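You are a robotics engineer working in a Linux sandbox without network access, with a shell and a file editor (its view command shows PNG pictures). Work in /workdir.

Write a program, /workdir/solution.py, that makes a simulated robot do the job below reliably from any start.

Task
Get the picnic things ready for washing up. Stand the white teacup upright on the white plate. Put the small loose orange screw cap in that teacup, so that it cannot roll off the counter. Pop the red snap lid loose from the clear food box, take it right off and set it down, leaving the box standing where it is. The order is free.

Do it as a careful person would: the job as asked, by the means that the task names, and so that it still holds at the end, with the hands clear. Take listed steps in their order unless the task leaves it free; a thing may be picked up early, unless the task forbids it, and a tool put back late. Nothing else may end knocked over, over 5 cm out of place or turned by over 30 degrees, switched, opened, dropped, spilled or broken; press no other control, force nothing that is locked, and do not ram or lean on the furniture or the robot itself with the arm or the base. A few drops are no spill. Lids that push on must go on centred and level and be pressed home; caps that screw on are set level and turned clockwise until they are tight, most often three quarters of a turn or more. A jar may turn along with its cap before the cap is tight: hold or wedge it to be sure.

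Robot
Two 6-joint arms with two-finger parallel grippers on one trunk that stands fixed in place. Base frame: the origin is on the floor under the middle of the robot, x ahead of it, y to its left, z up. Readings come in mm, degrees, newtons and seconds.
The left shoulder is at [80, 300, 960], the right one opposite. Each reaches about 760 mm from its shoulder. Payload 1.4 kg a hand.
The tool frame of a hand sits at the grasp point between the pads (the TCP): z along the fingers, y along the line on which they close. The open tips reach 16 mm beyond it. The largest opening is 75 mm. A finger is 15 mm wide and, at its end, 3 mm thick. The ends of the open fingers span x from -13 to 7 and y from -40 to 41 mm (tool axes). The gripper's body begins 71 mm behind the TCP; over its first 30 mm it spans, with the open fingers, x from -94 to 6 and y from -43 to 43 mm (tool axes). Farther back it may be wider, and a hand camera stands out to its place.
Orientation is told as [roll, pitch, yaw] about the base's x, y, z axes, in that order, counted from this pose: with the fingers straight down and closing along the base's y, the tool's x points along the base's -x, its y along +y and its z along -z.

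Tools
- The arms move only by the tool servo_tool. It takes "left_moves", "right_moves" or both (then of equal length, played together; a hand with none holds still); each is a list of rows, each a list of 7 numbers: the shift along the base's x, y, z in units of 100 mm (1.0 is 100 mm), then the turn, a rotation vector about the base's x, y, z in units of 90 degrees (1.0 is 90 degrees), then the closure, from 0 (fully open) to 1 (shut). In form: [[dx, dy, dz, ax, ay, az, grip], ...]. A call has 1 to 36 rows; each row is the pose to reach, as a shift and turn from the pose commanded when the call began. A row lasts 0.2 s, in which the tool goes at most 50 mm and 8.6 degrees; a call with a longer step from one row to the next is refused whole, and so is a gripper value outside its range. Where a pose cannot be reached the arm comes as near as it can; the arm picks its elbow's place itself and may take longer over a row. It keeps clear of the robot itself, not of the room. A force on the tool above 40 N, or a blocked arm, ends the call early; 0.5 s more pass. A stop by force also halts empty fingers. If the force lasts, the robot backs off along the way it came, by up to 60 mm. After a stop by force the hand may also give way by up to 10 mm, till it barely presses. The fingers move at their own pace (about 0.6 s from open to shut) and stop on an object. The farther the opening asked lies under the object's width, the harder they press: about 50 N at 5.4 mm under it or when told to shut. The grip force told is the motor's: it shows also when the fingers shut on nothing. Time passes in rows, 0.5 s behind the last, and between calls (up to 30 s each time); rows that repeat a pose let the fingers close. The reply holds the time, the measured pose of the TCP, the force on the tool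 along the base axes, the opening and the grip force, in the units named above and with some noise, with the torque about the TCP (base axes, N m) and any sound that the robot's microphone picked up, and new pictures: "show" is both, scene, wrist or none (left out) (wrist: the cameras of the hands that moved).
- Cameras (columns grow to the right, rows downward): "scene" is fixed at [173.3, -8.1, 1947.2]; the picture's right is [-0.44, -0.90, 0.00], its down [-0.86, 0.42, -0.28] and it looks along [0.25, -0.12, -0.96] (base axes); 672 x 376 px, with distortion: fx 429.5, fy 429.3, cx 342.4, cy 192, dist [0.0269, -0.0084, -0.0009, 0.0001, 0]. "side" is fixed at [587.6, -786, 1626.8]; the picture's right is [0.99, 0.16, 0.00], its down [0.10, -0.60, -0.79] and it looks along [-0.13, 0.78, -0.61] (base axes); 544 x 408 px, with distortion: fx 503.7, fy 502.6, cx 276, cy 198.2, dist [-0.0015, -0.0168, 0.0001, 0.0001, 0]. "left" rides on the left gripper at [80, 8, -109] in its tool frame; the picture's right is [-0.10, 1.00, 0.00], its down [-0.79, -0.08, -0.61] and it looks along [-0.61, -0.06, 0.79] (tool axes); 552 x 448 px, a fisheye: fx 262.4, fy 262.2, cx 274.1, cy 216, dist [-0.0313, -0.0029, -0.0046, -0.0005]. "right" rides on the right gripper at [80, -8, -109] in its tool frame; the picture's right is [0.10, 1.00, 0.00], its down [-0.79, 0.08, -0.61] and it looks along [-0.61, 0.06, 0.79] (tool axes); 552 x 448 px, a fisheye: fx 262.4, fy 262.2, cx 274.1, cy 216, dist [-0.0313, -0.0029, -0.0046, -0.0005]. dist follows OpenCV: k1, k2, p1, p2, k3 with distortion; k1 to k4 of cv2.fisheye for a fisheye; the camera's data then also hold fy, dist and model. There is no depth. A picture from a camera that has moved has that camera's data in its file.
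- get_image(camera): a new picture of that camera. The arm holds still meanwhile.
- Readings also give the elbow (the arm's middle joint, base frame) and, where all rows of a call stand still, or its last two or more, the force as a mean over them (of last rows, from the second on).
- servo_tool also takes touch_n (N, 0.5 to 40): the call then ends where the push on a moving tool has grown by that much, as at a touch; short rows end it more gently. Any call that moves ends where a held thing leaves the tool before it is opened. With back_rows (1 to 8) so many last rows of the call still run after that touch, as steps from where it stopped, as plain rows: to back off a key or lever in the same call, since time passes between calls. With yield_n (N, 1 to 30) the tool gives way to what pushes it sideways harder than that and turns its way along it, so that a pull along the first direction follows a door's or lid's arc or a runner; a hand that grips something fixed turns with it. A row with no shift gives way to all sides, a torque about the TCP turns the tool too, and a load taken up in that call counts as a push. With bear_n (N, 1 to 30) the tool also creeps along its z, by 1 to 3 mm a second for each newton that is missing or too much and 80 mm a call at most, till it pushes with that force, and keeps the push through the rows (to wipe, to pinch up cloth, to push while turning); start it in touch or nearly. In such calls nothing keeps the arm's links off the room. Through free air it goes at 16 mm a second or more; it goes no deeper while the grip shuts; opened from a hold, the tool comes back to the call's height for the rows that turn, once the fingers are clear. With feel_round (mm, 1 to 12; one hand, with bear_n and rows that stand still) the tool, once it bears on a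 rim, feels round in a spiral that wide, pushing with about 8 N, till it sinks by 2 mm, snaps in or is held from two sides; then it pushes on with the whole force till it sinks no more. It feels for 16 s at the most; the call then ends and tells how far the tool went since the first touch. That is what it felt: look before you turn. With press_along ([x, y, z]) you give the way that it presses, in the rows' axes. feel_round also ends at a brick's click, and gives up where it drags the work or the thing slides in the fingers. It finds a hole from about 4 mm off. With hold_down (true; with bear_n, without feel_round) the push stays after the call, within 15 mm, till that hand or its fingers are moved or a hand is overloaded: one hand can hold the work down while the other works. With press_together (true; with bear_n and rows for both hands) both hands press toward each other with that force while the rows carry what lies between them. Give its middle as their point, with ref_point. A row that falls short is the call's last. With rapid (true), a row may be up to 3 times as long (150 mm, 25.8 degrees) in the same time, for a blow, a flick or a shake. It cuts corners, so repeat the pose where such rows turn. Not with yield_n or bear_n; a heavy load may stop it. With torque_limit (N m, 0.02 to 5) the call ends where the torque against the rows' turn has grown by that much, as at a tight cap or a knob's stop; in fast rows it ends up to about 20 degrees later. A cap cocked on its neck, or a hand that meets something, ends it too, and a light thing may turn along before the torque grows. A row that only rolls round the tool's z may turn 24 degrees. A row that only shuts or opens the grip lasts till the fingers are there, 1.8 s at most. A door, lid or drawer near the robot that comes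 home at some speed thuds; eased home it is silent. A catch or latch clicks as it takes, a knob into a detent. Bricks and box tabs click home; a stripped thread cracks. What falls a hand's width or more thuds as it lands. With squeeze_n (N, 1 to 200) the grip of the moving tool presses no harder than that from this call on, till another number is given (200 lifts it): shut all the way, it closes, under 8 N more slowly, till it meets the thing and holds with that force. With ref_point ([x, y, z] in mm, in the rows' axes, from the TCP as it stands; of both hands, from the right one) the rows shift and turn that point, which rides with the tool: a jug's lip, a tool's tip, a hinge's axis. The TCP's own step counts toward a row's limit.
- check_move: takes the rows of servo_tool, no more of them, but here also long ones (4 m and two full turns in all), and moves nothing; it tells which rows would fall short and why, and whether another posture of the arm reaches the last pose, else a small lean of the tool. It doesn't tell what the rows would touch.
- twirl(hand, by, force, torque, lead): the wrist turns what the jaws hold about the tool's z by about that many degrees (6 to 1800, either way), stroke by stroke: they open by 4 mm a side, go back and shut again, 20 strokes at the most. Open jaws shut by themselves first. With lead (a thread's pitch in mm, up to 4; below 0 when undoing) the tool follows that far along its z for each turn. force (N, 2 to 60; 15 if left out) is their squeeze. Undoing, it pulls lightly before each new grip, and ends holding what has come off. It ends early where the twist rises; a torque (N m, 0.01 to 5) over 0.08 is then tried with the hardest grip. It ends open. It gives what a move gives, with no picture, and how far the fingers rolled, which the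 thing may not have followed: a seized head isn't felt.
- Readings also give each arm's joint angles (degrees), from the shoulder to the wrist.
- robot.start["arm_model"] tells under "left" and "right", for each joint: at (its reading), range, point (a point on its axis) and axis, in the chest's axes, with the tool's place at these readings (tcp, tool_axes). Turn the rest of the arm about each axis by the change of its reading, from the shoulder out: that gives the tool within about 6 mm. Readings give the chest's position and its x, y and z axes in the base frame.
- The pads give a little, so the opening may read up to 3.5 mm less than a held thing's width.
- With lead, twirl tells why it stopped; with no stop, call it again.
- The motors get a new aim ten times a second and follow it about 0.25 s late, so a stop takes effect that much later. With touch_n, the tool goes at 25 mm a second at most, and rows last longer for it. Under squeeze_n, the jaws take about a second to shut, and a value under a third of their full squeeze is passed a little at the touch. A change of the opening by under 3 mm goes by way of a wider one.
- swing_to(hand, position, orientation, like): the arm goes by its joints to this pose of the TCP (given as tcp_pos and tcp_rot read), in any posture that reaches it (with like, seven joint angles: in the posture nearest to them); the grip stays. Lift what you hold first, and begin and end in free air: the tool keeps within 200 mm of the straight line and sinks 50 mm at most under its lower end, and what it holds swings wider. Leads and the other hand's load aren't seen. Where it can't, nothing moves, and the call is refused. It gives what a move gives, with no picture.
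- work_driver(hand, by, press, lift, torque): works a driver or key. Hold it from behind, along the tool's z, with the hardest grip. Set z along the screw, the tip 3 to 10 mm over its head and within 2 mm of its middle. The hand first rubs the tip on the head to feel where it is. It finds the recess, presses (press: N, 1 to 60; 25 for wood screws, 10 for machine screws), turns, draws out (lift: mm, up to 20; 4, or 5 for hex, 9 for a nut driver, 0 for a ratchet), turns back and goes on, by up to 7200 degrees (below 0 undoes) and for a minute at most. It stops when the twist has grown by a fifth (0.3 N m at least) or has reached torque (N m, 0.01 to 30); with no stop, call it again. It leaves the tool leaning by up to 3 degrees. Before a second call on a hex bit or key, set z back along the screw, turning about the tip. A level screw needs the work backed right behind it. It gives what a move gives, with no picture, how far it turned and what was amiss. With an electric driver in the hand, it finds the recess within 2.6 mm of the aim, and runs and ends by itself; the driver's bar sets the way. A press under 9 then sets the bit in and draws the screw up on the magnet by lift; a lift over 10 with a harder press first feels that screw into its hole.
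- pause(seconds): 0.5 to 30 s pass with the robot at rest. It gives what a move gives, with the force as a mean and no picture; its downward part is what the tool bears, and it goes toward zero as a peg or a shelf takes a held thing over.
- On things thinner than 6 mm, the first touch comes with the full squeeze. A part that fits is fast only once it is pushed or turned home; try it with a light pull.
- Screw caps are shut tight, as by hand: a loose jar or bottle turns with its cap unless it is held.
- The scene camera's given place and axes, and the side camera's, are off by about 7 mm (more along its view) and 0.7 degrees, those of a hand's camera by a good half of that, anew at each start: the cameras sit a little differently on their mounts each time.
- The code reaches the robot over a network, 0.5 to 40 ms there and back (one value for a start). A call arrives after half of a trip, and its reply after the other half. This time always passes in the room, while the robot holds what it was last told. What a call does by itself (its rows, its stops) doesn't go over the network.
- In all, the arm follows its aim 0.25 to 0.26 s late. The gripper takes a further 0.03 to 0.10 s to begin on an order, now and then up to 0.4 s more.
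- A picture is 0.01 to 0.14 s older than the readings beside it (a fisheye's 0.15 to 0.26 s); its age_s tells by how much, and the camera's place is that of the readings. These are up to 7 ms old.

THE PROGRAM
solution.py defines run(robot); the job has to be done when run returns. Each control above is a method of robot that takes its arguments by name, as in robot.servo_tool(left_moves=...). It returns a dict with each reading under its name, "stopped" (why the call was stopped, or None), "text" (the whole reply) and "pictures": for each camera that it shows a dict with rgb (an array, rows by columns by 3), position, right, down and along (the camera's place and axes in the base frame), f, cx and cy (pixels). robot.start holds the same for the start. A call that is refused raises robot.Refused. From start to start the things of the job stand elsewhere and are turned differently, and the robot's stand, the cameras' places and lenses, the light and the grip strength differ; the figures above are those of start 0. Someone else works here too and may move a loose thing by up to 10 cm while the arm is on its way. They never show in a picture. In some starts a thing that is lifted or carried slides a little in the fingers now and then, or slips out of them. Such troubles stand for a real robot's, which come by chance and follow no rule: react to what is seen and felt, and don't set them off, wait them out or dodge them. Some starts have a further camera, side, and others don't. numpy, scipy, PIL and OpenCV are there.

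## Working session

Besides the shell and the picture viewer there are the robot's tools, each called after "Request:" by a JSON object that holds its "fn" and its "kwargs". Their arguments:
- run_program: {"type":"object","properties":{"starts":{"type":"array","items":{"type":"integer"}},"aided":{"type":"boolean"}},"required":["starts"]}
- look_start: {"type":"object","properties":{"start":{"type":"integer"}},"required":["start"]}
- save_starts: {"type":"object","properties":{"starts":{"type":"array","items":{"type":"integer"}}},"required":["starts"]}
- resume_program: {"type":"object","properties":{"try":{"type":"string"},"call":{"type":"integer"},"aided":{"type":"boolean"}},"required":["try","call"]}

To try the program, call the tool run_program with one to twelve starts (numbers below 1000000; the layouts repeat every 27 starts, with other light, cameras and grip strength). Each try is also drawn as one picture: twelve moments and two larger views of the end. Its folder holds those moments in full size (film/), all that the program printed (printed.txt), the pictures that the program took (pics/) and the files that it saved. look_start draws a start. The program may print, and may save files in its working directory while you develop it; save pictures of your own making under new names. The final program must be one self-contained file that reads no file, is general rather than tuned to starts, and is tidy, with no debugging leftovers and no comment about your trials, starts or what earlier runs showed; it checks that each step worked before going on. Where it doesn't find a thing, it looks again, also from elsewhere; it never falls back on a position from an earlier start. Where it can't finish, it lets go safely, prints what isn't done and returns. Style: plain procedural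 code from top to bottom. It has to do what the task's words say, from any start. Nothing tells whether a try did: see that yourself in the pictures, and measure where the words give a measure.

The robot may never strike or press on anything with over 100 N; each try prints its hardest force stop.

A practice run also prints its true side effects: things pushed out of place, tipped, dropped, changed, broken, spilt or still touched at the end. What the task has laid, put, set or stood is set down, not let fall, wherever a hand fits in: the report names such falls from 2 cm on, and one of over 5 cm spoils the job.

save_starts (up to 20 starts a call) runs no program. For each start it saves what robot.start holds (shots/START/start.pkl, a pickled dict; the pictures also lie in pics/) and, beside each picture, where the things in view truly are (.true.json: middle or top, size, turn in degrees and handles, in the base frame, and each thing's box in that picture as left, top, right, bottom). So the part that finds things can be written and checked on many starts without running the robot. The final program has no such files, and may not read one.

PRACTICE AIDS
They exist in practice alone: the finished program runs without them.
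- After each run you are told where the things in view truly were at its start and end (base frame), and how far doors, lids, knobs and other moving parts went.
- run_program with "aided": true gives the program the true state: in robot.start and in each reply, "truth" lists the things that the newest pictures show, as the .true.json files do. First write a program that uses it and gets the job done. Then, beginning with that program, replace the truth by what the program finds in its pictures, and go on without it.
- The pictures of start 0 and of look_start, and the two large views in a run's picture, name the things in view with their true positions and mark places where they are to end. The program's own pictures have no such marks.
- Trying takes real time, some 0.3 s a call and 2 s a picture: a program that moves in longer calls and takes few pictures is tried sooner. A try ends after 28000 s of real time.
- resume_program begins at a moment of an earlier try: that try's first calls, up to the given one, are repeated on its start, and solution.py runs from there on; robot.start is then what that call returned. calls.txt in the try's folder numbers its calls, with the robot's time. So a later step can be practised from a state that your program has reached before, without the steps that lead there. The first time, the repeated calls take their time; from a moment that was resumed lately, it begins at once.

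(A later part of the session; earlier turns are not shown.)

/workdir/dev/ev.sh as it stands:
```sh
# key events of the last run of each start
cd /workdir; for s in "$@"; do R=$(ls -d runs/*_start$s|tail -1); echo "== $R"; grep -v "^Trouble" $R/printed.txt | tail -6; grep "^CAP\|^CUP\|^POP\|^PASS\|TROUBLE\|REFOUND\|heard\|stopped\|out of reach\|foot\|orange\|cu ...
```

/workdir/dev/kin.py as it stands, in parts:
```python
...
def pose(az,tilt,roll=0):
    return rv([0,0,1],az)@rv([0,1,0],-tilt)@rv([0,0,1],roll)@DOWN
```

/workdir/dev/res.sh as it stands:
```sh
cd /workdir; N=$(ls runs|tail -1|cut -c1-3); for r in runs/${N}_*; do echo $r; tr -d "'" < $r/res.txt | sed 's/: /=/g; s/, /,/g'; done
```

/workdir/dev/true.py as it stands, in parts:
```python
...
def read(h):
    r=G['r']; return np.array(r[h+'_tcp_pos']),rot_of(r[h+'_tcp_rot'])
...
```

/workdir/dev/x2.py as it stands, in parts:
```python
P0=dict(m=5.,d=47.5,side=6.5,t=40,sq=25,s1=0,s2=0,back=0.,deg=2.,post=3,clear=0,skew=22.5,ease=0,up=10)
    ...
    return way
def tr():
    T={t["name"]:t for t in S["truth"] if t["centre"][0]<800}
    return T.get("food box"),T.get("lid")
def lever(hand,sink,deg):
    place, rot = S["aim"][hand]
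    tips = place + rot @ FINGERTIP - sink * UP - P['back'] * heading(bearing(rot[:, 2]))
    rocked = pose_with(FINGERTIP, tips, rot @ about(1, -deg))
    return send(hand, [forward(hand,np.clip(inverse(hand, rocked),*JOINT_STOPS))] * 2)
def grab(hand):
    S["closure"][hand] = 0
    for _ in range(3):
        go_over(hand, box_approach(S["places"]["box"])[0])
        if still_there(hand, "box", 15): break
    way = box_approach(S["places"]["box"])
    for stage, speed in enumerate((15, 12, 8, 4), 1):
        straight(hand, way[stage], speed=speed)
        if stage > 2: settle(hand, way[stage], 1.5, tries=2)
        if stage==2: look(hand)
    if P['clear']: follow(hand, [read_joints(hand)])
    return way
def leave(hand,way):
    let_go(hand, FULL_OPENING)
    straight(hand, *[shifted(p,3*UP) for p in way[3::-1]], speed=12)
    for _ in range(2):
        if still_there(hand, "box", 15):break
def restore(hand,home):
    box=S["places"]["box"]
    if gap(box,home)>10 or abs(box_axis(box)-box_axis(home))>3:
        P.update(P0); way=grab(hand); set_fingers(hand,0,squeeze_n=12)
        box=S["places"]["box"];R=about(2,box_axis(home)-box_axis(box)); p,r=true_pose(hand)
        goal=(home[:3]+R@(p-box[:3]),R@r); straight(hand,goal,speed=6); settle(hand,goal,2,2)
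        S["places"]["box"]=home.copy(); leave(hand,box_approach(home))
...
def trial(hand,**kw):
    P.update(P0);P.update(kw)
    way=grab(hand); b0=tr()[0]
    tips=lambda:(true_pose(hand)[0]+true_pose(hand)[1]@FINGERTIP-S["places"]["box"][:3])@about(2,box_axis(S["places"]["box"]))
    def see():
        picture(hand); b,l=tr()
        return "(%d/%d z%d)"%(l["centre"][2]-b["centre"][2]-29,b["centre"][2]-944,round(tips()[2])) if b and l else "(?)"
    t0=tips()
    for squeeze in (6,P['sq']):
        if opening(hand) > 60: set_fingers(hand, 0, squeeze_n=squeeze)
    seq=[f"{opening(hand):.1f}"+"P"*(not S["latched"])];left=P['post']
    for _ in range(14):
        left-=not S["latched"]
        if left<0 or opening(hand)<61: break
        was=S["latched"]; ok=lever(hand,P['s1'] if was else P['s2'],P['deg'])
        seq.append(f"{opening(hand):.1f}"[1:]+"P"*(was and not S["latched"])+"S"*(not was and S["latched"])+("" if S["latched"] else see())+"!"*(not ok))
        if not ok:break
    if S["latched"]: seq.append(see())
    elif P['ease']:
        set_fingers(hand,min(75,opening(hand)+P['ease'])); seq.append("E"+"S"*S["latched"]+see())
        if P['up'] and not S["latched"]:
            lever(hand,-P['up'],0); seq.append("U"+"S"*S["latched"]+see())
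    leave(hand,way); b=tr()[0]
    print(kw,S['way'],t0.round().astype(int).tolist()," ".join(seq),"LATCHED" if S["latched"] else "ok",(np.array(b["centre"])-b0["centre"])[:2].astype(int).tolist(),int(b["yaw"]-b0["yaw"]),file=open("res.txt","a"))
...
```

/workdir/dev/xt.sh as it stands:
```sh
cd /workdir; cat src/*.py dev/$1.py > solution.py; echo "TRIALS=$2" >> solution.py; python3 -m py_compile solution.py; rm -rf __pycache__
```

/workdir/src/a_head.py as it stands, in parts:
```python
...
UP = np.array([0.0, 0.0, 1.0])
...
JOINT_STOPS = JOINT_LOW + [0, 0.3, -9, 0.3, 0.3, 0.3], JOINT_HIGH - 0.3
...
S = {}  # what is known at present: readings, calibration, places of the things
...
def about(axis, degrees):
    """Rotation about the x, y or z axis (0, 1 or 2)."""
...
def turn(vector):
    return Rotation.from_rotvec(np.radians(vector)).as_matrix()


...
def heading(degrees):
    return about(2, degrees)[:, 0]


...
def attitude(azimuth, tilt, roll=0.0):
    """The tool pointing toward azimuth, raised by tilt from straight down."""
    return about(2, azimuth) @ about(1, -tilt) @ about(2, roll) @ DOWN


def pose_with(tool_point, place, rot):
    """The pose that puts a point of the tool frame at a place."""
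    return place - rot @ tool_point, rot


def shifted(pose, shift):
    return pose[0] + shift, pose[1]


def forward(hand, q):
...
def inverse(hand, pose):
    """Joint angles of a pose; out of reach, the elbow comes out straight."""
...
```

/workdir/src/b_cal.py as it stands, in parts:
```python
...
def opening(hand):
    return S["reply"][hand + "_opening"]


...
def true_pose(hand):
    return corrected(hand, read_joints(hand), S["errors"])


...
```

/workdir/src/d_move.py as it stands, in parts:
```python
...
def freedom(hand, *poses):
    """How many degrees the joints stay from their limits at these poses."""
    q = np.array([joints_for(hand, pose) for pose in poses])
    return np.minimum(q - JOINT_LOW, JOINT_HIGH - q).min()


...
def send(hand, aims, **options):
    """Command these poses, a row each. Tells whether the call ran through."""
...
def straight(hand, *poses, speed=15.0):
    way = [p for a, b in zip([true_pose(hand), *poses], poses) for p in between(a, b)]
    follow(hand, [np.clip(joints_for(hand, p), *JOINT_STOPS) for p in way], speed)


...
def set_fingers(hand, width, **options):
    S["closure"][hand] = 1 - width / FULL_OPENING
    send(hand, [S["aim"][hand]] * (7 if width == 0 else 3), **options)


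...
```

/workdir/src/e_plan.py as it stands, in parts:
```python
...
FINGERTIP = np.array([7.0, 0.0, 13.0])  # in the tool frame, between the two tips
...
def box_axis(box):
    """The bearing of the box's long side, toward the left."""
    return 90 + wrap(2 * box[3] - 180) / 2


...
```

Request:
{"fn": "run_program", "kwargs": {"starts": [6,7], "aided": true}}

```text
start 6: the program ran to its end; ended at 481 s after 265 calls; force stops 8, the hardest at 42 N; side effects: none; picture: runs/042_start6/film.png
truly, at the start (base frame, mm): teacup middle [476.0, 152.0, 945.0], turned 160.0 degrees; side plate middle [639.0, -99.0, 924.0], turned 179.0 degrees; orange bottle cap middle [497.0, -252.0, 922.0], turned -13.0 degrees; food box middle [580.0, -300.0, 944.0], turned -90.0 degrees; blue snack bag middle [482.0, 556.0, 940.0], turned 166.0 degrees; lid middle [580.0, -300.0, 973.0], turned -90.0 degrees; towel drawer middle [629.0, 349.0, 783.0], slid to -0.0 (shut 0.0, open 450.0)
truly, at the end (base frame, mm): teacup middle [476.0, 152.0, 945.0], turned 160.0 degrees; side plate middle [639.0, -99.0, 924.0], turned 179.0 degrees; orange bottle cap middle [497.0, -252.0, 922.0], turned -13.0 degrees; food box middle [587.0, -261.0, 944.0], turned -72.0 degrees; lid middle [588.0, -261.0, 975.0], turned -72.0 degrees; kitchen scale tare button middle [694.0, -425.0, 933.0], slid to -0.0 (shut 0.0, open 2.0); kitchen scale middle [780.0, -370.0, 923.0], turned -90.0 degrees; slice of bread middle [719.0, -570.0, 933.0]; bread board middle [720.0, -570.0, 920.0], turned -90.0 degrees; blue snack bag middle [482.0, 556.0, 940.0], turned 166.0 degrees; kettle switch middle [783.0, -138.0, 952.0], turned to 0.0 degrees (shut 0.0, open 14.0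); kettle middle [880.0, -113.0, 1028.0], turned -90.0 degrees; jar of rice middle [965.0, -300.0, 993.0], turned -90.0 degrees; cereal bowl middle [920.0, -550.0, 948.0], turned -90.0 degrees; kettle base middle [880.0, -82.0, 925.0], turned -90.0 degrees; oil bottle middle [975.0, -410.0, 1023.0], turned -90.0 degrees
truly, parts that move: towel drawer slides from 0 (shut) to 450 (open) mm: -0 at the start, -0 to -0 on the way, -0 at the end; kitchen scale tare button slides from 0 (shut) to 2 (open) mm: -0 at the start, -0 to -0 on the way, -0 at the end; kettle switch turns from 0 (shut) to 14 (open) degrees: 0 at the start, 0 to 0 on the way, 0 at the end; toaster cancel button slides from 0 (shut) to 2 (open) mm: -0 at the start, -0 to -0 on the way, -0 at the end; toaster browning dial turns from 0 (shut) to 250 (open) degrees: 100 at the start, 100 to 100 on the way, 100 at the end; kettle lid turns from 0 (shut) to 82 (open) degrees: -0 at the start, -0 to -0 on the way, -0 at the end
Trouble: the right arm was stopped: stopped in row 8 (right hand): the force on the tool passed its limit at 40 N (the readings are from after the stop); the commanded pose is now the measured one.
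Trouble: the right arm was stopped: stopped in row 7 (right hand): the force on the tool passed its limit at 40 N (the readings are from after the stop); the commanded pose is now the measured one.
Trouble: the right arm was stopped: stopped in row 6 (right hand): the force on the tool passed its limit at 40 N (the readings are from after the stop); the commanded pose is now the measured one.
Trouble: the right arm was stopped: stopped in row 3 (right hand): the arm was blocked (hand on something outside); the commanded pose is now the measured one.
Trouble: the right arm was stopped: stopped in row 8 (right hand): the force on the tool passed its limit at 40 N (the readings are from after the stop); the commanded pose is now the measured one.
Trouble: the right arm was stopped: stopped in row 6 (right hand): the force on the tool passed its limit at 40 N (the readings are from after the stop); the commanded pose is now the measured one.
Trouble: the right arm was stopped: stopped in row 8 (right hand): the force on the tool passed its limit at 42 N (the readings are from after the stop); the commanded pose is now the measured one.

start 7: the program ran to its end; ended at 468 s after 321 calls; force stops 0; side effects: none; picture: runs/042_start7/film.png
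truly, at the start (base frame, mm): teacup middle [520.0, 261.0, 945.0], turned 80.0 degrees; side plate middle [497.0, 22.0, 924.0], turned 67.0 degrees; orange bottle cap middle [458.0, -195.0, 922.0], turned -107.0 degrees; food box middle [580.0, -250.0, 944.0], turned -90.0 degrees; blue snack bag middle [482.0, 606.0, 940.0], turned 166.0 degrees; lid middle [580.0, -250.0, 973.0], turned -90.0 degrees; towel drawer middle [629.0, 399.0, 783.0], slid to -0.0 (shut 0.0, open 450.0)
truly, at the end (base frame, mm): teacup middle [520.0, 261.0, 945.0], turned 80.0 degrees; side plate middle [497.0, 22.0, 924.0], turned 67.0 degrees; orange bottle cap middle [458.0, -195.0, 922.0], turned -107.0 degrees; food box middle [604.0, -233.0, 944.0], turned -88.0 degrees; lid middle [605.0, -230.0, 979.0], turned -88.0 degrees; kitchen scale tare button middle [694.0, -375.0, 933.0], slid to -0.0 (shut 0.0, open 2.0); kettle switch middle [783.0, -88.0, 952.0], turned to 0.0 degrees (shut 0.0, open 14.0); kitchen scale middle [780.0, -320.0, 923.0], turned -90.0 degrees; blue snack bag middle [482.0, 606.0, 940.0], turned 166.0 degrees; kettle middle [880.0, -63.0, 1028.0], turned -90.0 degrees; kettle lid middle [881.0, -35.0, 1129.0], turned to -0.0 degrees (shut 0.0, open 82.0); kettle base middle [880.0, -32.0, 925.0], turned -90.0 degrees; slice of bread middle [719.0, -520.0, 933.0]; bread board middle [720.0, -520.0, 920.0], turned -90.0 degrees; lid middle [965.0, -250.0, 1068.0], turned -90.0 degrees; jar of rice middle [965.0, -250.0, 993.0], turned -90.0 degrees
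truly, parts that move: towel drawer slides from 0 (shut) to 450 (open) mm: -0 at the start, -0 to -0 on the way, -0 at the end; kitchen scale tare button slides from 0 (shut) to 2 (open) mm: -0 at the start, -0 to -0 on the way, -0 at the end; kettle switch turns from 0 (shut) to 14 (open) degrees: 0 at the start, 0 to 0 on the way, 0 at the end; toaster cancel button slides from 0 (shut) to 2 (open) mm: -0 at the start, -0 to -0 on the way, -0 at the end; toaster browning dial turns from 0 (shut) to 250 (open) degrees: 100 at the start, 100 to 100 on the way, 100 at the end; kettle lid turns from 0 (shut) to 82 (open) degrees: -0 at the start, -0 to -0 on the way, -0 at the end
no relatch
```

```bash
cd /workdir; sh dev/res.sh
```

```text
runs/042_start6
{} (26.5,0) [-48,6,14] 70.1 0.1 0.0 0.0 0.2 9.9P(0/0 z15) 8.3(-1/1 z14) 6.5(1/0 z13) 5.5(3/1 z14) ok [4,12] 1
{s2=-2,ease=5} (23.5,0) [-49,7,13] 68.1 8.1 8.0 7.5 7.4 7.4 7.0 6.9P(2/0 z12) 5.5(2/0 z12) 2.8(2/0 z12) 0.8(3/0 z11) E(2/0 z10) U(4/0 z21) ok [5,18] 3
{s2=-4,ease=5} (23.5,0) [-43,6,14] 72.0 2.0 1.9 1.7 1.6 1.5 0.9P(2/0 z14) 4.8(2/0 z11)! E(2/0 z12) U(2/0 z22) ok [-1,30] 20
{s2=-4,ease=5} ERR the right arm was stopped=stopped in row 7 (right hand)=the force on the tool 
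{s1=-1,s2=-2,ease=5} ERR the right arm was stopped=stopped in row 8 (right hand)=the arm was blocked (h
{s1=1,s2=-3,ease=5} ERR the right arm was stopped=stopped in row 8 (right hand)=the arm was blocked (h
{s2=-2,ease=5,t=46} ERR the right arm was stopped=out of reach
{s2=-3,post=2,ease=4,sq=35} ERR the right arm was stopped=stopped in row 8 (right hand)=the arm was blocked (h
{s1=-2,s2=-3,ease=5} ERR the right arm was stopped=stopped in row 7 (right hand)=the force on the tool 
runs/042_start7
{} (22.5,0) [-48,7,12] 67.1 7.1 7.1 7.2 7.2 7.2 7.2 7.1P(0/5 z20) 7.1(0/7 z23) 6.7(-1/8 z24) 6.4(-1/9 z25) ok [3,9] 2
{s2=-2,ease=5} (22.5,0) [-47,6,12] 69.3 9.2 9.2 9.2 9.0 9.0 9.0 9.0P(1/3 z16) 9.0(2/4 z19) 9.0(2/6 z22) 9.0(2/8 z25) E(5/0 z21) U(2/0 z26) ok [14,12] 6
{s2=-4,ease=5} (22.5,0) [-48,6,12] 69.4 9.3 9.3 9.4 9.4 9.4 9.4 9.3P(2/5 z21) 9.3(1/8 z25) 9.3(1/10 z29) 7.3(1/13 z35) E(6/0 z29) U(6/0 z27) ok [26,9] -4
{s1=-1,s2=-2,ease=5} (22.5,0) [-48,7,12] 68.1 8.1 8.1 8.1 8.1 8.0 8.0 8.0 8.0 8.0 8.0 8.1P(1/14 z37) 4.6(2/10 z22) 2.9(2/0 z7)! E(2/0 z9) U(2/0 z8) ok [36,17] 3
{s1=1,s2=-3,ease=5} (22.5,0) [-47,7,11] 67.6 7.6 7.6 7.5 7.5 7.1 7.1 7.1P(1/3 z15) 7.1(2/5 z20) 7.1(2/7 z23) 7.0(2/8 z24) E(2/0 z20) U(6/0 z28) ok [13,9] 2
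{s2=-2,ease=5,t=46} (22.5,0) [-49,6,24] 70.8 0.8 0.7 0.7 0.7 0.3 0.3 0.3 0.3P(1/8 z36) 0.3(2/9 z39) 0.3(2/11 z42) 0.3(3/12 z44) E(8/1 z39) U(7/0 z42) ok [10,11] 2
```

```bash
cd /workdir; grep -v "  look \|picture\|^    try\|^    guess" runs/042_start6/log.txt | grep -n -B9 -A16 -m1 "stopped" | sed 's/stopped in row[^|]*stopped in row/stopped in row/' | cut -c1-170; grep -v "  look \|picture\|^    try\|^    guess" runs/042_start7/log.txt | grep -B12 -A10 -m1 "stopped\|out of reach\|left the" | cut -c1-220
```

```text
152-    settled 4.6 after 2
153-      r t 196.4 [579.5, -347.2, 933.1] open 72.9 F [2.0, -4.3, 6.6]  
154-      r t 198.3 [579.1, -347.0, 933.1] open 72.0 F [2.2, -4.3, 6.3]  
155-      r t 199.3 [581.3, -339.3, 933.1] open 72.0 F [-10.6, 4.6, 0.0]  
156-      r t 200.2 [582.2, -337.8, 933.7] open 71.9 F [-3.7, 0.4, 1.3]  
157-      r t 201.1 [582.4, -337.1, 934.3] open 71.7 F [-3.5, 0.6, 1.7]  
158-      r t 202.3 [583.2, -336.1, 935.2] open 71.6 F [9.7, -4.9, 3.2]  
159-      r t 203.2 [583.2, -335.7, 934.9] open 71.5 F [-5.8, 1.2, 0.9]  
160-      r t 204.6 [582.8, -335.9, 935.1] open 70.9 F [-3.1, -0.5, 0.6]  heard: pop
161:      r t 205.9 [580.9, -338.1, 932.9] open 54.8 F [-2.5, 1.7, -1.3] stopped in row 2 (right hand): the held thing left the tool; the commanded pose is now the measur
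162-      r t 207.7 [580.5, -337.9, 933.8] open 60.0 F [-3.4, 2.2, -0.3]  
163-      r t 208.6 [581.2, -337.6, 944.0] open 60.0 F [-1.4, 0.8, -0.2]  
164-      r t 210.0 [581.0, -337.7, 943.9] open 75.0 F [-0.2, 0.6, -0.7]  
165-      r t 214.6 [551.7, -402.6, 1001.9] open 75.0 F [7.0, -5.2, 2.2]  
166-  check box [590.1, -260.2, 965.0, 107.6] off [-1.4, 31.2, 0.0, 18.3] share 91
167-  TRUE check box [583.0, -262.0, 944.0] -72.0 0 lid [583.0, -261.0, 975.0] -72.0 0
168-  REFOUND box [590.0, -260.1, 914.0, 107.5]
169-  check box [590.0, -260.1, 965.0, 107.5] off [-0.0, -0.1, 0.0, -0.0] share 90
170-  TRUE check box [583.0, -262.0, 944.0] -72.0 0 lid [583.0, -261.0, 975.0] -72.0 0
171-   travel right lift 8 spare 3.0 to [3.8, 29.3, 65.5, 44.0, 91.1, 1.6]
172-      r t 220.6 [554.1, -301.6, 1060.0] open 10.3 F [9.1, -1.7, 4.6]  
173-      r t 224.3 [586.5, -262.5, 1022.6] open 8.6 F [-4.0, 0.5, -1.1]  
174-      r t 226.8 [590.3, -261.6, 992.8] open 8.6 F [5.6, 0.0, 3.1]  heard: snap
175-      r t 228.6 [586.5, -261.5, 1032.8] open 8.6 F [-6.6, -1.2, -2.7]  
176-   travel right lift 8 spare 3.0 to [-24.3, 66.2, 14.1, 100.1, 130.9, -89.4]
177-      r t 233.2 [564.0, -316.0, 1063.6] open 74.8 F [-10.8, 4.6, -5.1]  
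      r t 258.9 [566.1, -308.5, 933.8] open 68.1 F [-2.8, 0.1, -1.3]  
      r t 259.8 [566.6, -307.5, 936.3] open 68.1 F [-4.2, 0.0, -1.4]  
      r t 260.7 [566.7, -306.7, 938.6] open 68.1 F [0.5, -1.2, -0.2]  
      r t 261.6 [566.5, -306.1, 939.9] open 68.1 F [-5.2, 1.1, -2.2]  
      r t 262.6 [566.9, -305.6, 944.5] open 68.0 F [-4.3, 1.0, -1.0]  
      r t 263.5 [567.0, -305.2, 946.4] open 68.0 F [-4.5, 0.6, -1.4]  
      r t 264.4 [567.8, -304.3, 949.8] open 68.0 F [-5.3, 1.6, -2.3]  
      r t 265.3 [567.9, -304.1, 952.4] open 68.0 F [-4.3, 1.2, -1.5]  
      r t 266.3 [568.3, -303.6, 952.9] open 68.0 F [-2.6, -0.1, -0.7]  
      r t 267.2 [574.7, -303.4, 958.1] open 68.0 F [-2.9, 1.5, 0.5]  
      r t 268.2 [591.6, -306.3, 960.0] open 68.1 F [8.8, -3.0, 2.2]  heard: pop
      r t 269.4 [598.6, -305.6, 945.4] open 64.6 F [-4.6, 0.5, 0.8]  
      r t 270.6 [598.8, -306.9, 931.5] open 42.9 F [2.2, 0.3, -0.4] stopped in row 2 (right hand): the held thing left the tool; the commanded pose is now the measured one stopped in row 2 (right hand): the held thing le
      r t 271.8 [600.5, -307.1, 933.4] open 47.8 F [-2.3, 1.0, -0.7]  
      r t 272.8 [601.2, -307.2, 932.4] open 47.8 F [-6.5, 1.1, 2.0]  
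      r t 274.1 [609.0, -309.6, 935.2] open 74.6 F [-0.9, 0.7, 3.1]  
      r t 278.7 [543.1, -363.3, 988.9] open 74.6 F [-3.4, 2.7, -1.6]  
      r t 280.2 [542.7, -366.3, 1002.2] open 74.6 F [5.7, -3.1, 1.9]  
  check box [576.9, -248.9, 965.0, 90.7] off [0.0, 0.0, 0.0, 0.0] share 0
  TRUE check box [612.0, -232.0, 944.0] -87.0 0 lid [612.0, -232.0, 975.0] -88.0 0
  REFOUND box [613.2, -232.7, 914.0, 92.8]
  check box [613.1, -232.4, 965.0, 92.7] off [-0.1, 0.3, 0.0, -0.1] share 83
  TRUE check box [612.0, -232.0, 944.0] -87.0 0 lid [612.0, -232.0, 975.0] -88.0 0
```

View /workdir/runs/042_start6/film.png

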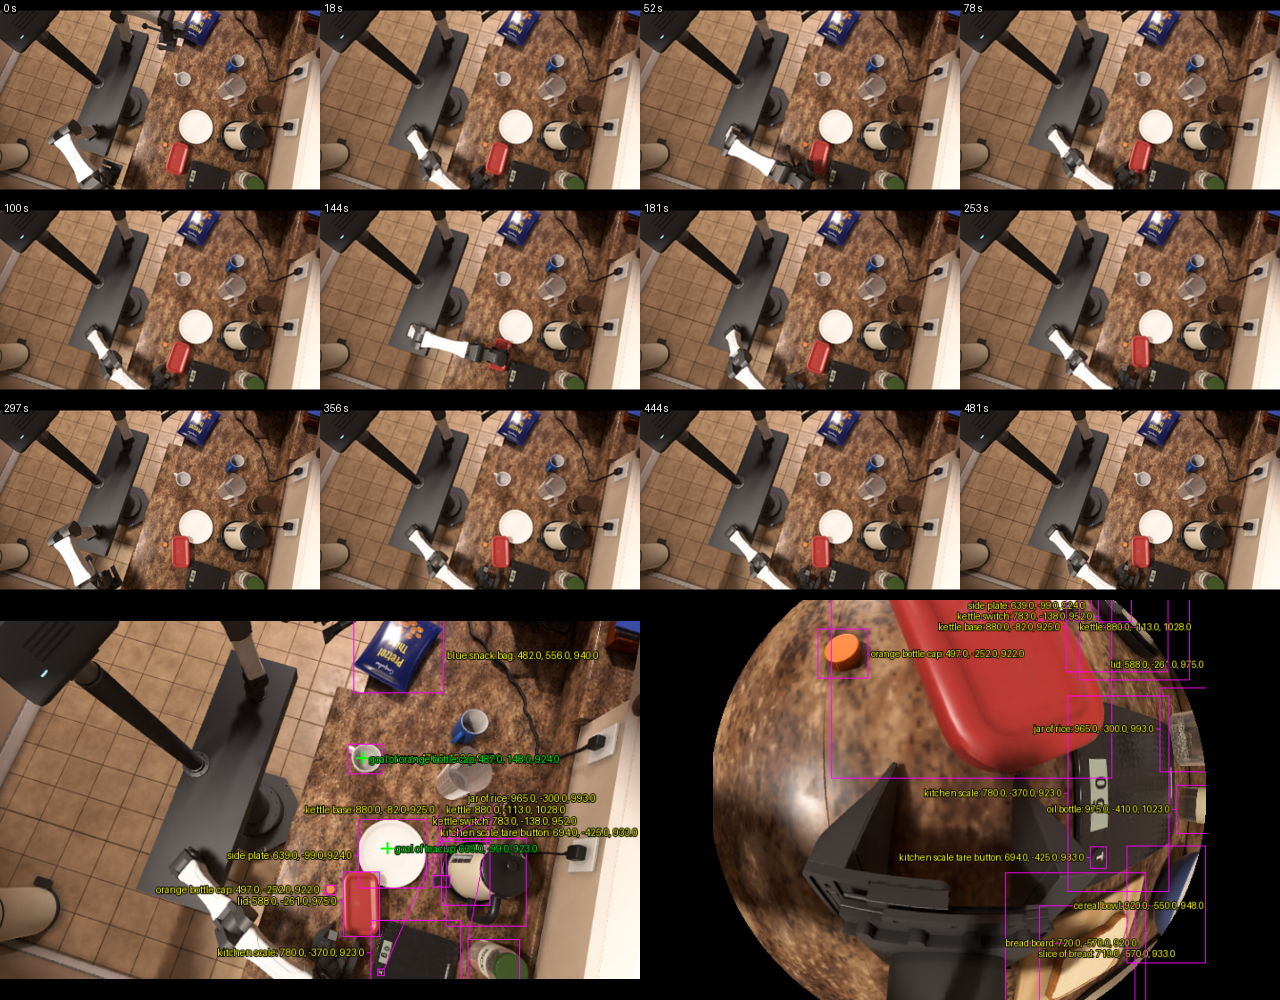

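```bash
cd /workdir; python3 - <<'E'
s=open('dev/x2.py').read()
a=s.index('def tr():'); 
head='''P0=dict(z=28.,h=51.,n=13.1,t=44,sq=25,r1=2,r2=6,deg=2.,post=2,clear=1,skew=22.5,ease=0,lim=6,kxy=0.3,kz=.6,unrock=0)
P=dict(P0)
def box_grip(box, skew, lean, less=0):
    axis = box_axis(box)
    rot=turn(-lean * heading(axis - skew)) @ attitude(axis - skew, P['t']-less, 180)
    spot = box[:3] - P['h'] * heading(axis-22.5) + P['n'] * heading(axis - 112.5)+P['z']*UP
    return pose_with(FINGERTIP, spot, rot)
def box_approach(box):
    def cost(option):
        free = freedom("right", box_grip(box, *option), box_grip(box, *option, 14))
        return abs(option[0] - P['skew']) + 2 * option[1] + 4 * max(0, 5 - free)
    skew, lean = min(((P['skew'] + more, lean) for more in range(-6, 10) for lean in range(4)), key=cost)
    if cost((skew,lean))>40: raise RuntimeError("unreachable")
    ahead, way = heading(box_axis(box) - skew), []
    for back, height, more in ((58, 60, 24), (42, 6, 8), (25, 0, 3), (8, 0, 0), (0, 0, 0)):
        poses = [shifted(box_grip(box, skew + s, lean), height * UP - back * ahead) for s in np.linspace(0, more, 7)]
        way.append(max(poses, key=lambda pose: min(freedom("right", pose), 6)))
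    S['way']=(skew,lean)
    return way
'''
s=head+s[a:]
a=s.index('def lever'); b=s.index('def grab')
s=s[:a]+'''def tips_of(pose): return pose[0]+pose[1]@FINGERTIP
def lever(hand,goal,deg):
    miss=goal-tips_of(true_pose(hand))
    mend=np.clip([P['kxy'],P['kxy'],P['kz']]*miss,-2.5,[2.5,2.5,1.5])
    rocked = pose_with(FINGERTIP, tips_of(S["aim"][hand])+mend, S["aim"][hand][1] @ about(1, -deg))
    return send(hand, [forward(hand,np.clip(inverse(hand, rocked),*JOINT_STOPS))] * 2)
'''+s[b:]
a=s.index('    t0=tips()'); b=s.index('    leave(hand,way); b=tr()')
s=s[:a]+'''    t0=tips()
    set_fingers(hand, 58, squeeze_n=6); o=opening(hand)
    set_fingers(hand, o-P['lim'], squeeze_n=P['sq'])
    seq=[f"{o:.1f} {opening(hand):.1f}f{S['reply']['right_finger_force']:.0f}"+"P"*(not S["latched"])];left=P['post']
    start=tips_of(true_pose(hand))
    for _ in range(14):
        left-=not S["latched"]
        if left<0 or opening(hand)<o-P['lim']+1: break
        was=S["latched"]; ok=lever(hand,start+(P['r1'] if was else P['r2'])*UP,P['deg'])
        seq.append(f"{opening(hand):.1f}"[1:]+"P"*(was and not S["latched"])+"S"*(not was and S["latched"])+("" if S["latched"] or 0<left<P['post'] else see())+"!"*(not ok))
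        if not ok:break
    seq.append(str((tips()-t0).round().astype(int).tolist()))
    if S["latched"]: seq.append(see())
    elif P['ease']:
        set_fingers(hand,min(75,opening(hand)+P['ease'])); seq.append("E"+"S"*S["latched"]+see())
'''+s[b:]
s=s.replace("way=grab(hand); set_fingers(hand,0,squeeze_n=12)","way=grab(hand); set_fingers(hand,62,squeeze_n=12)")
s=s.replace("straight(hand, *[shifted(p,3*UP) for p in way[3::-1]], speed=12)","straight(hand, *way[3::-1], speed=12)")
open('dev/x2.py','w').write(s)
E
sh dev/xt.sh x2 "[{},dict(z=22,h=49,t=41),dict(z=33,h=53,t=48),dict(r1=0,r2=4),dict(post=1),dict(post=3,r2=8),dict(sq=18),dict(sq=35,lim=7)]"
```

```text
(no output)
```

Request:
{"fn": "run_program", "kwargs": {"starts": [16,7], "aided": true}}

```text
start 16: the program crashed; ended at 333 s after 207 calls; force stops 1, the hardest at 40 N; side effects: food box was pushed out of place; food box/cap is still touched; picture: runs/043_start16/film.png
truly, at the start (base frame, mm): teacup middle [464.0, 68.0, 945.0], turned -178.0 degrees; side plate middle [620.0, -110.0, 924.0], turned -90.0 degrees; orange bottle cap middle [467.0, -342.0, 922.0], turned 17.0 degrees; food box middle [580.0, -350.0, 944.0], turned -90.0 degrees; blue snack bag middle [482.0, 506.0, 940.0], turned 166.0 degrees; lid middle [580.0, -350.0, 973.0], turned -90.0 degrees; towel drawer middle [629.0, 299.0, 783.0], slid to -0.0 (shut 0.0, open 450.0)
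truly, at the end (base frame, mm): teacup middle [464.0, 68.0, 945.0], turned -178.0 degrees; side plate middle [620.0, -110.0, 924.0], turned -90.0 degrees; orange bottle cap middle [465.0, -341.0, 922.0], turned 14.0 degrees; food box middle [246.0, -391.0, 874.0], turned 16.0 degrees; lid middle [233.0, -391.0, 901.0], turned 16.0 degrees; blue snack bag middle [482.0, 506.0, 940.0], turned 166.0 degrees; kitchen scale tare button middle [694.0, -475.0, 933.0], slid to -0.0 (shut 0.0, open 2.0); slice of bread middle [719.0, -620.0, 933.0]; bread board middle [720.0, -620.0, 920.0], turned -90.0 degrees; kitchen scale middle [780.0, -420.0, 923.0], turned -90.0 degrees
truly, parts that move: towel drawer slides from 0 (shut) to 450 (open) mm: -0 at the start, -0 to -0 on the way, -0 at the end; kitchen scale tare button slides from 0 (shut) to 2 (open) mm: -0 at the start, -0 to -0 on the way, -0 at the end; kettle switch turns from 0 (shut) to 14 (open) degrees: 0 at the start, 0 to 0 on the way, 0 at the end; toaster cancel button slides from 0 (shut) to 2 (open) mm: -0 at the start, -0 to -0 on the way, -0 at the end; toaster browning dial turns from 0 (shut) to 250 (open) degrees: 100 at the start, 100 to 100 on the way, 100 at the end; kettle lid turns from 0 (shut) to 82 (open) degrees: -0 at the start, -0 to -0 on the way, -0 at the end
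Traceback (most recent call last):
  File "solution.py", line 1577, in run
    restore(hand,home)
    ~~~~~~~^^^^^^^^^^^
  File "solution.py", line 1531, in restore
    goal=(home[:3]+R@(p-box[:3]),R@r); straight(hand,goal,speed=6); settle(hand,goal,2,2)
                                                                    ~~~~~~^^^^^^^^^^^^^^^
  File "solution.py", line 740, in settle
    follow(hand, [np.clip(joints_for(hand, pose), *JOINT_STOPS)], 15, trim=True)
    ~~~~~~^^^^^^^^^^^^^^^^^^^^^^^^^^^^^^^^^^^^^^^^^^^^^^^^^^^^^^^^^^^^^^^^^^^^^^
  File "solution.py", line 717, in follow
    raise RuntimeError(f"the {hand} arm was stopped: {S['reply']['stopped'] or 'out of reach'}")
RuntimeError: the right arm was stopped: stopped in row 5 (right hand): the force on the tool passed its limit at 40 N (the readings are from after the stop); the commanded pose is now the measured one

During handling of the above exception, another exception occurred:

Traceback (most recent call last):
  File "solution.py", line 1579, in run
    print(kw,"ERR",str(e)[:80],file=open("res.txt","a")); attempt(let_go_safely,hand); survey(); attempt(relatch,hand); attempt(restore,hand,home)
                                                                                       ~~~~~~^^
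  File "solution.py", line 1399, in survey
    park(hand)
    ~~~~^^^^^^
  File "solution.py", line 782, in park
    travel(hand, PARKED[hand])
    ~~~~~~^^^^^^^^^^^^^^^^^^^^
  File "solution.py", line 761, in travel
    follow(hand, best[1])
    ~~~~~~^^^^^^^^^^^^^^^
  File "solution.py", line 717, in follow
    raise RuntimeError(f"the {hand} arm was stopped: {S['reply']['stopped'] or 'out of reach'}")
RuntimeError: the right arm was stopped: stopped in row 14 (right hand): the held thing left the tool; the commanded pose is now the measured one

start 7: the program ran to its end; ended at 345 s after 212 calls; force stops 0; side effects: none; picture: runs/043_start7/film.png
truly, at the start (base frame, mm): teacup middle [520.0, 261.0, 945.0], turned 80.0 degrees; side plate middle [497.0, 22.0, 924.0], turned 67.0 degrees; orange bottle cap middle [458.0, -195.0, 922.0], turned -107.0 degrees; food box middle [580.0, -250.0, 944.0], turned -90.0 degrees; blue snack bag middle [482.0, 606.0, 940.0], turned 166.0 degrees; lid middle [580.0, -250.0, 973.0], turned -90.0 degrees; towel drawer middle [629.0, 399.0, 783.0], slid to -0.0 (shut 0.0, open 450.0)
truly, at the end (base frame, mm): teacup middle [520.0, 261.0, 945.0], turned 80.0 degrees; side plate middle [497.0, 22.0, 924.0], turned 67.0 degrees; orange bottle cap middle [458.0, -195.0, 922.0], turned -107.0 degrees; food box middle [582.0, -246.0, 944.0], turned -90.0 degrees; lid middle [583.0, -246.0, 978.0], turned -90.0 degrees; kitchen scale tare button middle [694.0, -375.0, 933.0], slid to -0.0 (shut 0.0, open 2.0); kitchen scale middle [780.0, -320.0, 923.0], turned -90.0 degrees; kettle switch middle [783.0, -88.0, 952.0], turned to 0.0 degrees (shut 0.0, open 14.0); blue snack bag middle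 [482.0, 606.0, 940.0], turned 166.0 degrees; kettle middle [880.0, -63.0, 1028.0], turned -90.0 degrees; slice of bread middle [719.0, -520.0, 933.0]; bread board middle [720.0, -520.0, 920.0], turned -90.0 degrees; kettle lid middle [881.0, -35.0, 1129.0], turned to -0.0 degrees (shut 0.0, open 82.0); kettle base middle [880.0, -32.0, 925.0], turned -90.0 degrees; lid middle [965.0, -250.0, 1068.0], turned -90.0 degrees; jar of rice middle [965.0, -250.0, 993.0], turned -90.0 degrees
truly, parts that move: towel drawer slides from 0 (shut) to 450 (open) mm: -0 at the start, -0 to -0 on the way, -0 at the end; kitchen scale tare button slides from 0 (shut) to 2 (open) mm: -0 at the start, -0 to -0 on the way, -0 at the end; kettle switch turns from 0 (shut) to 14 (open) degrees: 0 at the start, 0 to 0 on the way, 0 at the end; toaster cancel button slides from 0 (shut) to 2 (open) mm: -0 at the start, -0 to -0 on the way, -0 at the end; toaster browning dial turns from 0 (shut) to 250 (open) degrees: 100 at the start, 100 to 100 on the way, 100 at the end; kettle lid turns from 0 (shut) to 82 (open) degrees: -0 at the start, -0 to -0 on the way, -0 at the end
no relatch
```

```bash
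cd /workdir; sh dev/res.sh
```

```text
runs/043_start16
{} (28.5,0) [-51,7,25] 68.9 65.3f22 5.1 5.1 5.0 5.0 5.0 4.4 4.4P(1/1 z28) 4.4 4.4(1/5 z33) [1,0,8] ok [6,6] -4
{z=22,h=49,t=41} (26.5,0) [-50,6,22] 70.2 68.9f21 8.5 8.5 8.4P(1/1 z26) 7.1 6.7(2/3 z30) [1,0,8] ok [3,5] -2
{z=33,h=53,t=48} (25.5,0) [-49,18,33] 67.1 66.4f22 6.3 6.2 5.9 5.6 5.5 5.5P(2/1 z32) 4.7 3.9(2/1 z32) [3,5,0] ok [-5,6] 0
{r1=0,r2=4} (28.5,0) [-48,13,23] 69.4 66.9f21 6.7 6.7 6.7 6.6 6.5 6.4 6.0P(1/2 z23) 4.9 1.1(2/0 z15)! [-1,4,-9] ok [7,14] -3
{r1=0,r2=4} ERR the right arm was stopped=stopped in row 5 (right hand)=the force on the tool 
runs/043_start7
{} (22.5,0) [-52,7,28] 69.4 68.7f27 8.9 8.9 8.9P(0/4 z35) 8.9 8.5(7/6 z40) [2,-1,12] ok [0,3] 1
{z=22,h=49,t=41} (23.5,0) [-51,7,21] 68.3 67.6f27 7.5 7.5 7.5 7.1 7.1P(2/2 z24) 7.1 7.1(1/6 z30) [2,-1,9] ok [0,4] 1
{z=33,h=53,t=48} (22.5,0) [-53,9,30] 68.4 67.8f24P 7.8 7.7(1/1 z32) [0,-1,2] ok [-1,-1] 0
{r1=0,r2=4} (22.5,0) [-52,7,26] 67.5 66.9f27 6.9 6.8 6.8 6.8 6.7P(1/3 z31) 6.7 6.4(2/4 z33) [2,-1,7] ok [0,5] 1
{post=1} (24.5,0) [-52,8,28] 68.0 67.4f26 7.4 7.3 7.3 7.3 7.3 7.2P(2/4 z34) 7.2(3/5 z35) [3,-2,8] ok [1,5] 1
{post=3,r2=8} (22.5,0) [-52,8,29] 69.7 69.1f21 9.1 9.1 9.1 9.0P(1/5 z37) 9.0 8.9 8.7(2/8 z42) [3,-2,13] ok [1,4] -1
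```

```bash
cd /workdir; grep -v "  look \|picture\|^    try\|^    guess" runs/043_start16/log.txt > /tmp/l.txt; n=$(grep -n "open 67.1" /tmp/l.txt | head -1 | cut -d: -f1); sed -n "$((n-22)),$((n+3))p" /tmp/l.txt | cut -c1-150; echo ...; grep -B16 -A3 "passed its limit" /tmp/l.txt | head -24| cut -c1-150; python3 - <<'E'
import numpy as np
np.set_printoptions(suppress=True,linewidth=200,precision=1)
L=[l.split() for l in open('/workdir/runs/043_start16/joints.txt')]
for l in L[-7:]:
    a=np.array(l[1:43],float).reshape(7,6); print(a[0],'goal',a[2],'aim',a[3],'got',a[4],l[43:])
E
```

```text
      r t 88.2 [524.2, -467.3, 999.8] open 75.0 F [2.2, -1.0, 0.3]  
  check box [581.3, -356.6, 965.0, 86.0] off [11.3, -4.0, 0.0, -4.2] share 89
  TRUE check box [592.0, -355.0, 944.0] -94.0 0 lid [592.0, -355.0, 975.0] -94.0 0
   travel right lift 0 spare 3.0 to [-36.6, 48.5, 45.4, 79.6, 132.4, -93.6]
      r t 89.7 [529.9, -472.3, 1008.2] open 75.0 F [0.5, -0.9, 0.2]  
  check box [581.2, -355.9, 965.0, 85.9] off [-0.1, 0.7, 0.0, -0.1] share 86
  TRUE check box [592.0, -355.0, 944.0] -94.0 0 lid [592.0, -355.0, 975.0] -94.0 0
      r t 92.6 [541.9, -452.9, 947.4] open 75.0 F [-5.0, 3.1, -1.8]  
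      r t 93.9 [551.1, -438.2, 937.0] open 75.0 F [-1.7, 0.7, 0.8]  
      r t 96.0 [559.0, -423.4, 934.9] open 75.0 F [-1.4, 1.4, -0.9]  
      r t 97.1 [562.6, -425.7, 945.6] open 75.0 F [4.7, -2.5, 1.4]  
      r t 98.1 [559.7, -423.2, 941.7] open 75.0 F [-3.7, 2.1, -2.4]  
    settled 1.3 after 2
      r t 99.8 [563.4, -417.3, 937.7] open 75.0 F [5.3, -4.4, 0.9]  
      r t 100.9 [564.3, -417.0, 941.7] open 75.0 F [-3.0, 1.3, -0.3]  
    settled 0.7 after 1
      r t 101.9 [564.3, -417.0, 941.7] open 75.0 F [-4.3, 1.5, -1.7]  
      r t 103.7 [565.0, -415.9, 943.6] open 70.2 F [-0.5, 0.2, 0.5]  
      r t 105.0 [565.6, -415.9, 943.8] open 68.9 F [4.8, -4.2, 2.5]  
      r t 106.5 [564.9, -416.2, 945.1] open 68.5 F [2.3, -2.7, 1.3]  
      r t 107.4 [565.2, -416.9, 947.7] open 68.5 F [4.4, -4.1, 1.1]  
      r t 108.4 [564.8, -415.7, 946.0] open 68.4 F [-4.1, 1.7, -0.5]  heard: pop
      r t 109.8 [565.5, -414.8, 948.3] open 67.1 F [7.1, -4.5, 1.4]  
      r t 111.3 [565.1, -415.0, 951.4] open 66.7 F [-3.0, 1.1, 0.2]  
      r t 112.6 [565.1, -414.9, 951.3] open 75.0 F [-3.4, 1.7, -1.2]  
      r t 117.0 [534.0, -464.3, 998.2] open 75.0 F [5.3, -3.9, 1.1]  
...
   travel right lift 8 spare 3.0 to [-33.8, 45.4, 51.5, 76.9, 135.3, -92.7]
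      r t 302.8 [531.0, -369.7, 1065.7] open 74.5 F [-9.4, 5.0, -5.5]  
      r t 306.3 [535.1, -432.0, 1011.0] open 74.5 F [-4.7, 4.2, -1.6]  
  check box [575.4, -318.9, 965.0, 89.1] off [2.2, -0.3, 0.0, -0.3] share 96
  TRUE check box [586.0, -318.0, 944.0] -91.0 0 lid [586.0, -318.0, 975.0] -91.0 0
      r t 309.1 [545.1, -425.0, 958.0] open 74.5 F [-0.9, 1.2, 0.8]  
      r t 310.6 [551.7, -406.1, 950.6] open 74.5 F [-7.0, 3.2, -0.9]  
      r t 312.8 [557.7, -390.4, 942.0] open 74.5 F [2.7, -2.2, -0.1]  
      r t 313.7 [558.3, -390.6, 946.5] open 74.5 F [-0.6, -0.5, -2.3]  
    settled 0.4 after 1
      r t 315.4 [562.5, -384.0, 946.5] open 74.5 F [9.1, -6.3, -0.2]  
    settled 1.2 after 0
      r t 316.3 [562.5, -383.9, 946.4] open 74.5 F [6.5, -4.4, -0.1]  
      r t 317.9 [562.4, -383.5, 946.6] open 68.8 F [3.8, -3.0, 0.3]  
      r t 322.3 [596.9, -431.4, 954.2] open 65.2 F [-4.8, 6.9, 5.4]  
      r t 324.1 [588.8, -426.5, 953.1] open 64.8 F [5.1, 1.3, 14.0]  
      r t 325.9 [594.9, -430.1, 946.1] open 64.8 F [-9.0, 5.7, -1.4] stopped in row 5 (right hand): the force on the tool passed its limit at 40 N (th
      r t 329.7 [563.4, -464.9, 981.2] open 63.0 F [6.6, -3.0, -0.1]  stops so far: 1, the hardest at 40 N
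   travel right lift 0 spare 3.2 to [-42.0, 2.0, 91.0, 82.0, 90.0, 0.0]
      r t 332.9 [338.5, -469.5, 1026.4] open 62.3 F [-5.0, 4.8, -3.9] stopped in row 14 (right hand): the held thing left the tool; the commanded pose
[-27.7  57.4  43.5  78.2 135.7 -85.6] goal [-26.8  56.7  44.7  76.8 135.7 -86.7] aim [-26.7  56.   45.3  76.5 136.1 -87. ] got [-26.8  56.7  44.8  76.3 135.7 -87. ] ['0', '0', '4']
[-26.8  56.7  44.8  76.3 135.7 -87. ] goal [-26.8  56.7  44.8  76.3 135.7 -87. ] aim [-26.7  56.   45.3  76.5 136.1 -87. ] got [-26.8  56.8  44.6  76.6 135.8 -86.9] ['0', '0', '44.0']
[-26.8  56.5  45.   76.2 135.7 -87.1] goal [-30.4  72.7  19.   87.7 135.4 -80.5] aim [-30.7  73.3  18.3  88.3 135.3 -80. ] got [-30.2  70.8  16.6  80.3 137.4 -83.3] ['0', '0', '6']
[-30.2  70.8  16.6  80.3 137.4 -83.3] goal [-30.7  72.8  19.   87.7 135.4 -80.2] aim [-31.1  75.2  21.4  95.1 133.4 -76.9] got [-30.3  68.9  21.1  79.7 138.4 -78.6] ['1', '0', '15']
[-30.3  68.9  21.1  79.7 138.4 -78.6] goal [-30.7  72.7  19.   87.7 135.4 -80.2] aim [-31.5  79.1  19.2  95.7 130.4 -78.5] got [-30.5  73.6  14.   82.4 139.3 -82.9] ['1', '0', '15']
[-30.5  73.6  14.   82.4 139.3 -82.9] goal [-35.4  66.9  19.   87.7 139.7 -75.6] aim [-35.6  66.3  19.4  88.1 140.  -75.3] got [-35.5  64.   24.4  81.8 138.7 -75. ] ['0', '0', '15.0']
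[-35.5  64.   24.4  81.8 138.7 -75. ] goal [-42.   2.  91.  82.  90.   0.] aim [-42.2   1.7  91.2  82.7  90.    0.3] got [-40.8  17.6  73.4  81.4 103.4 -18. ] ['0', '0', '44.0']
```

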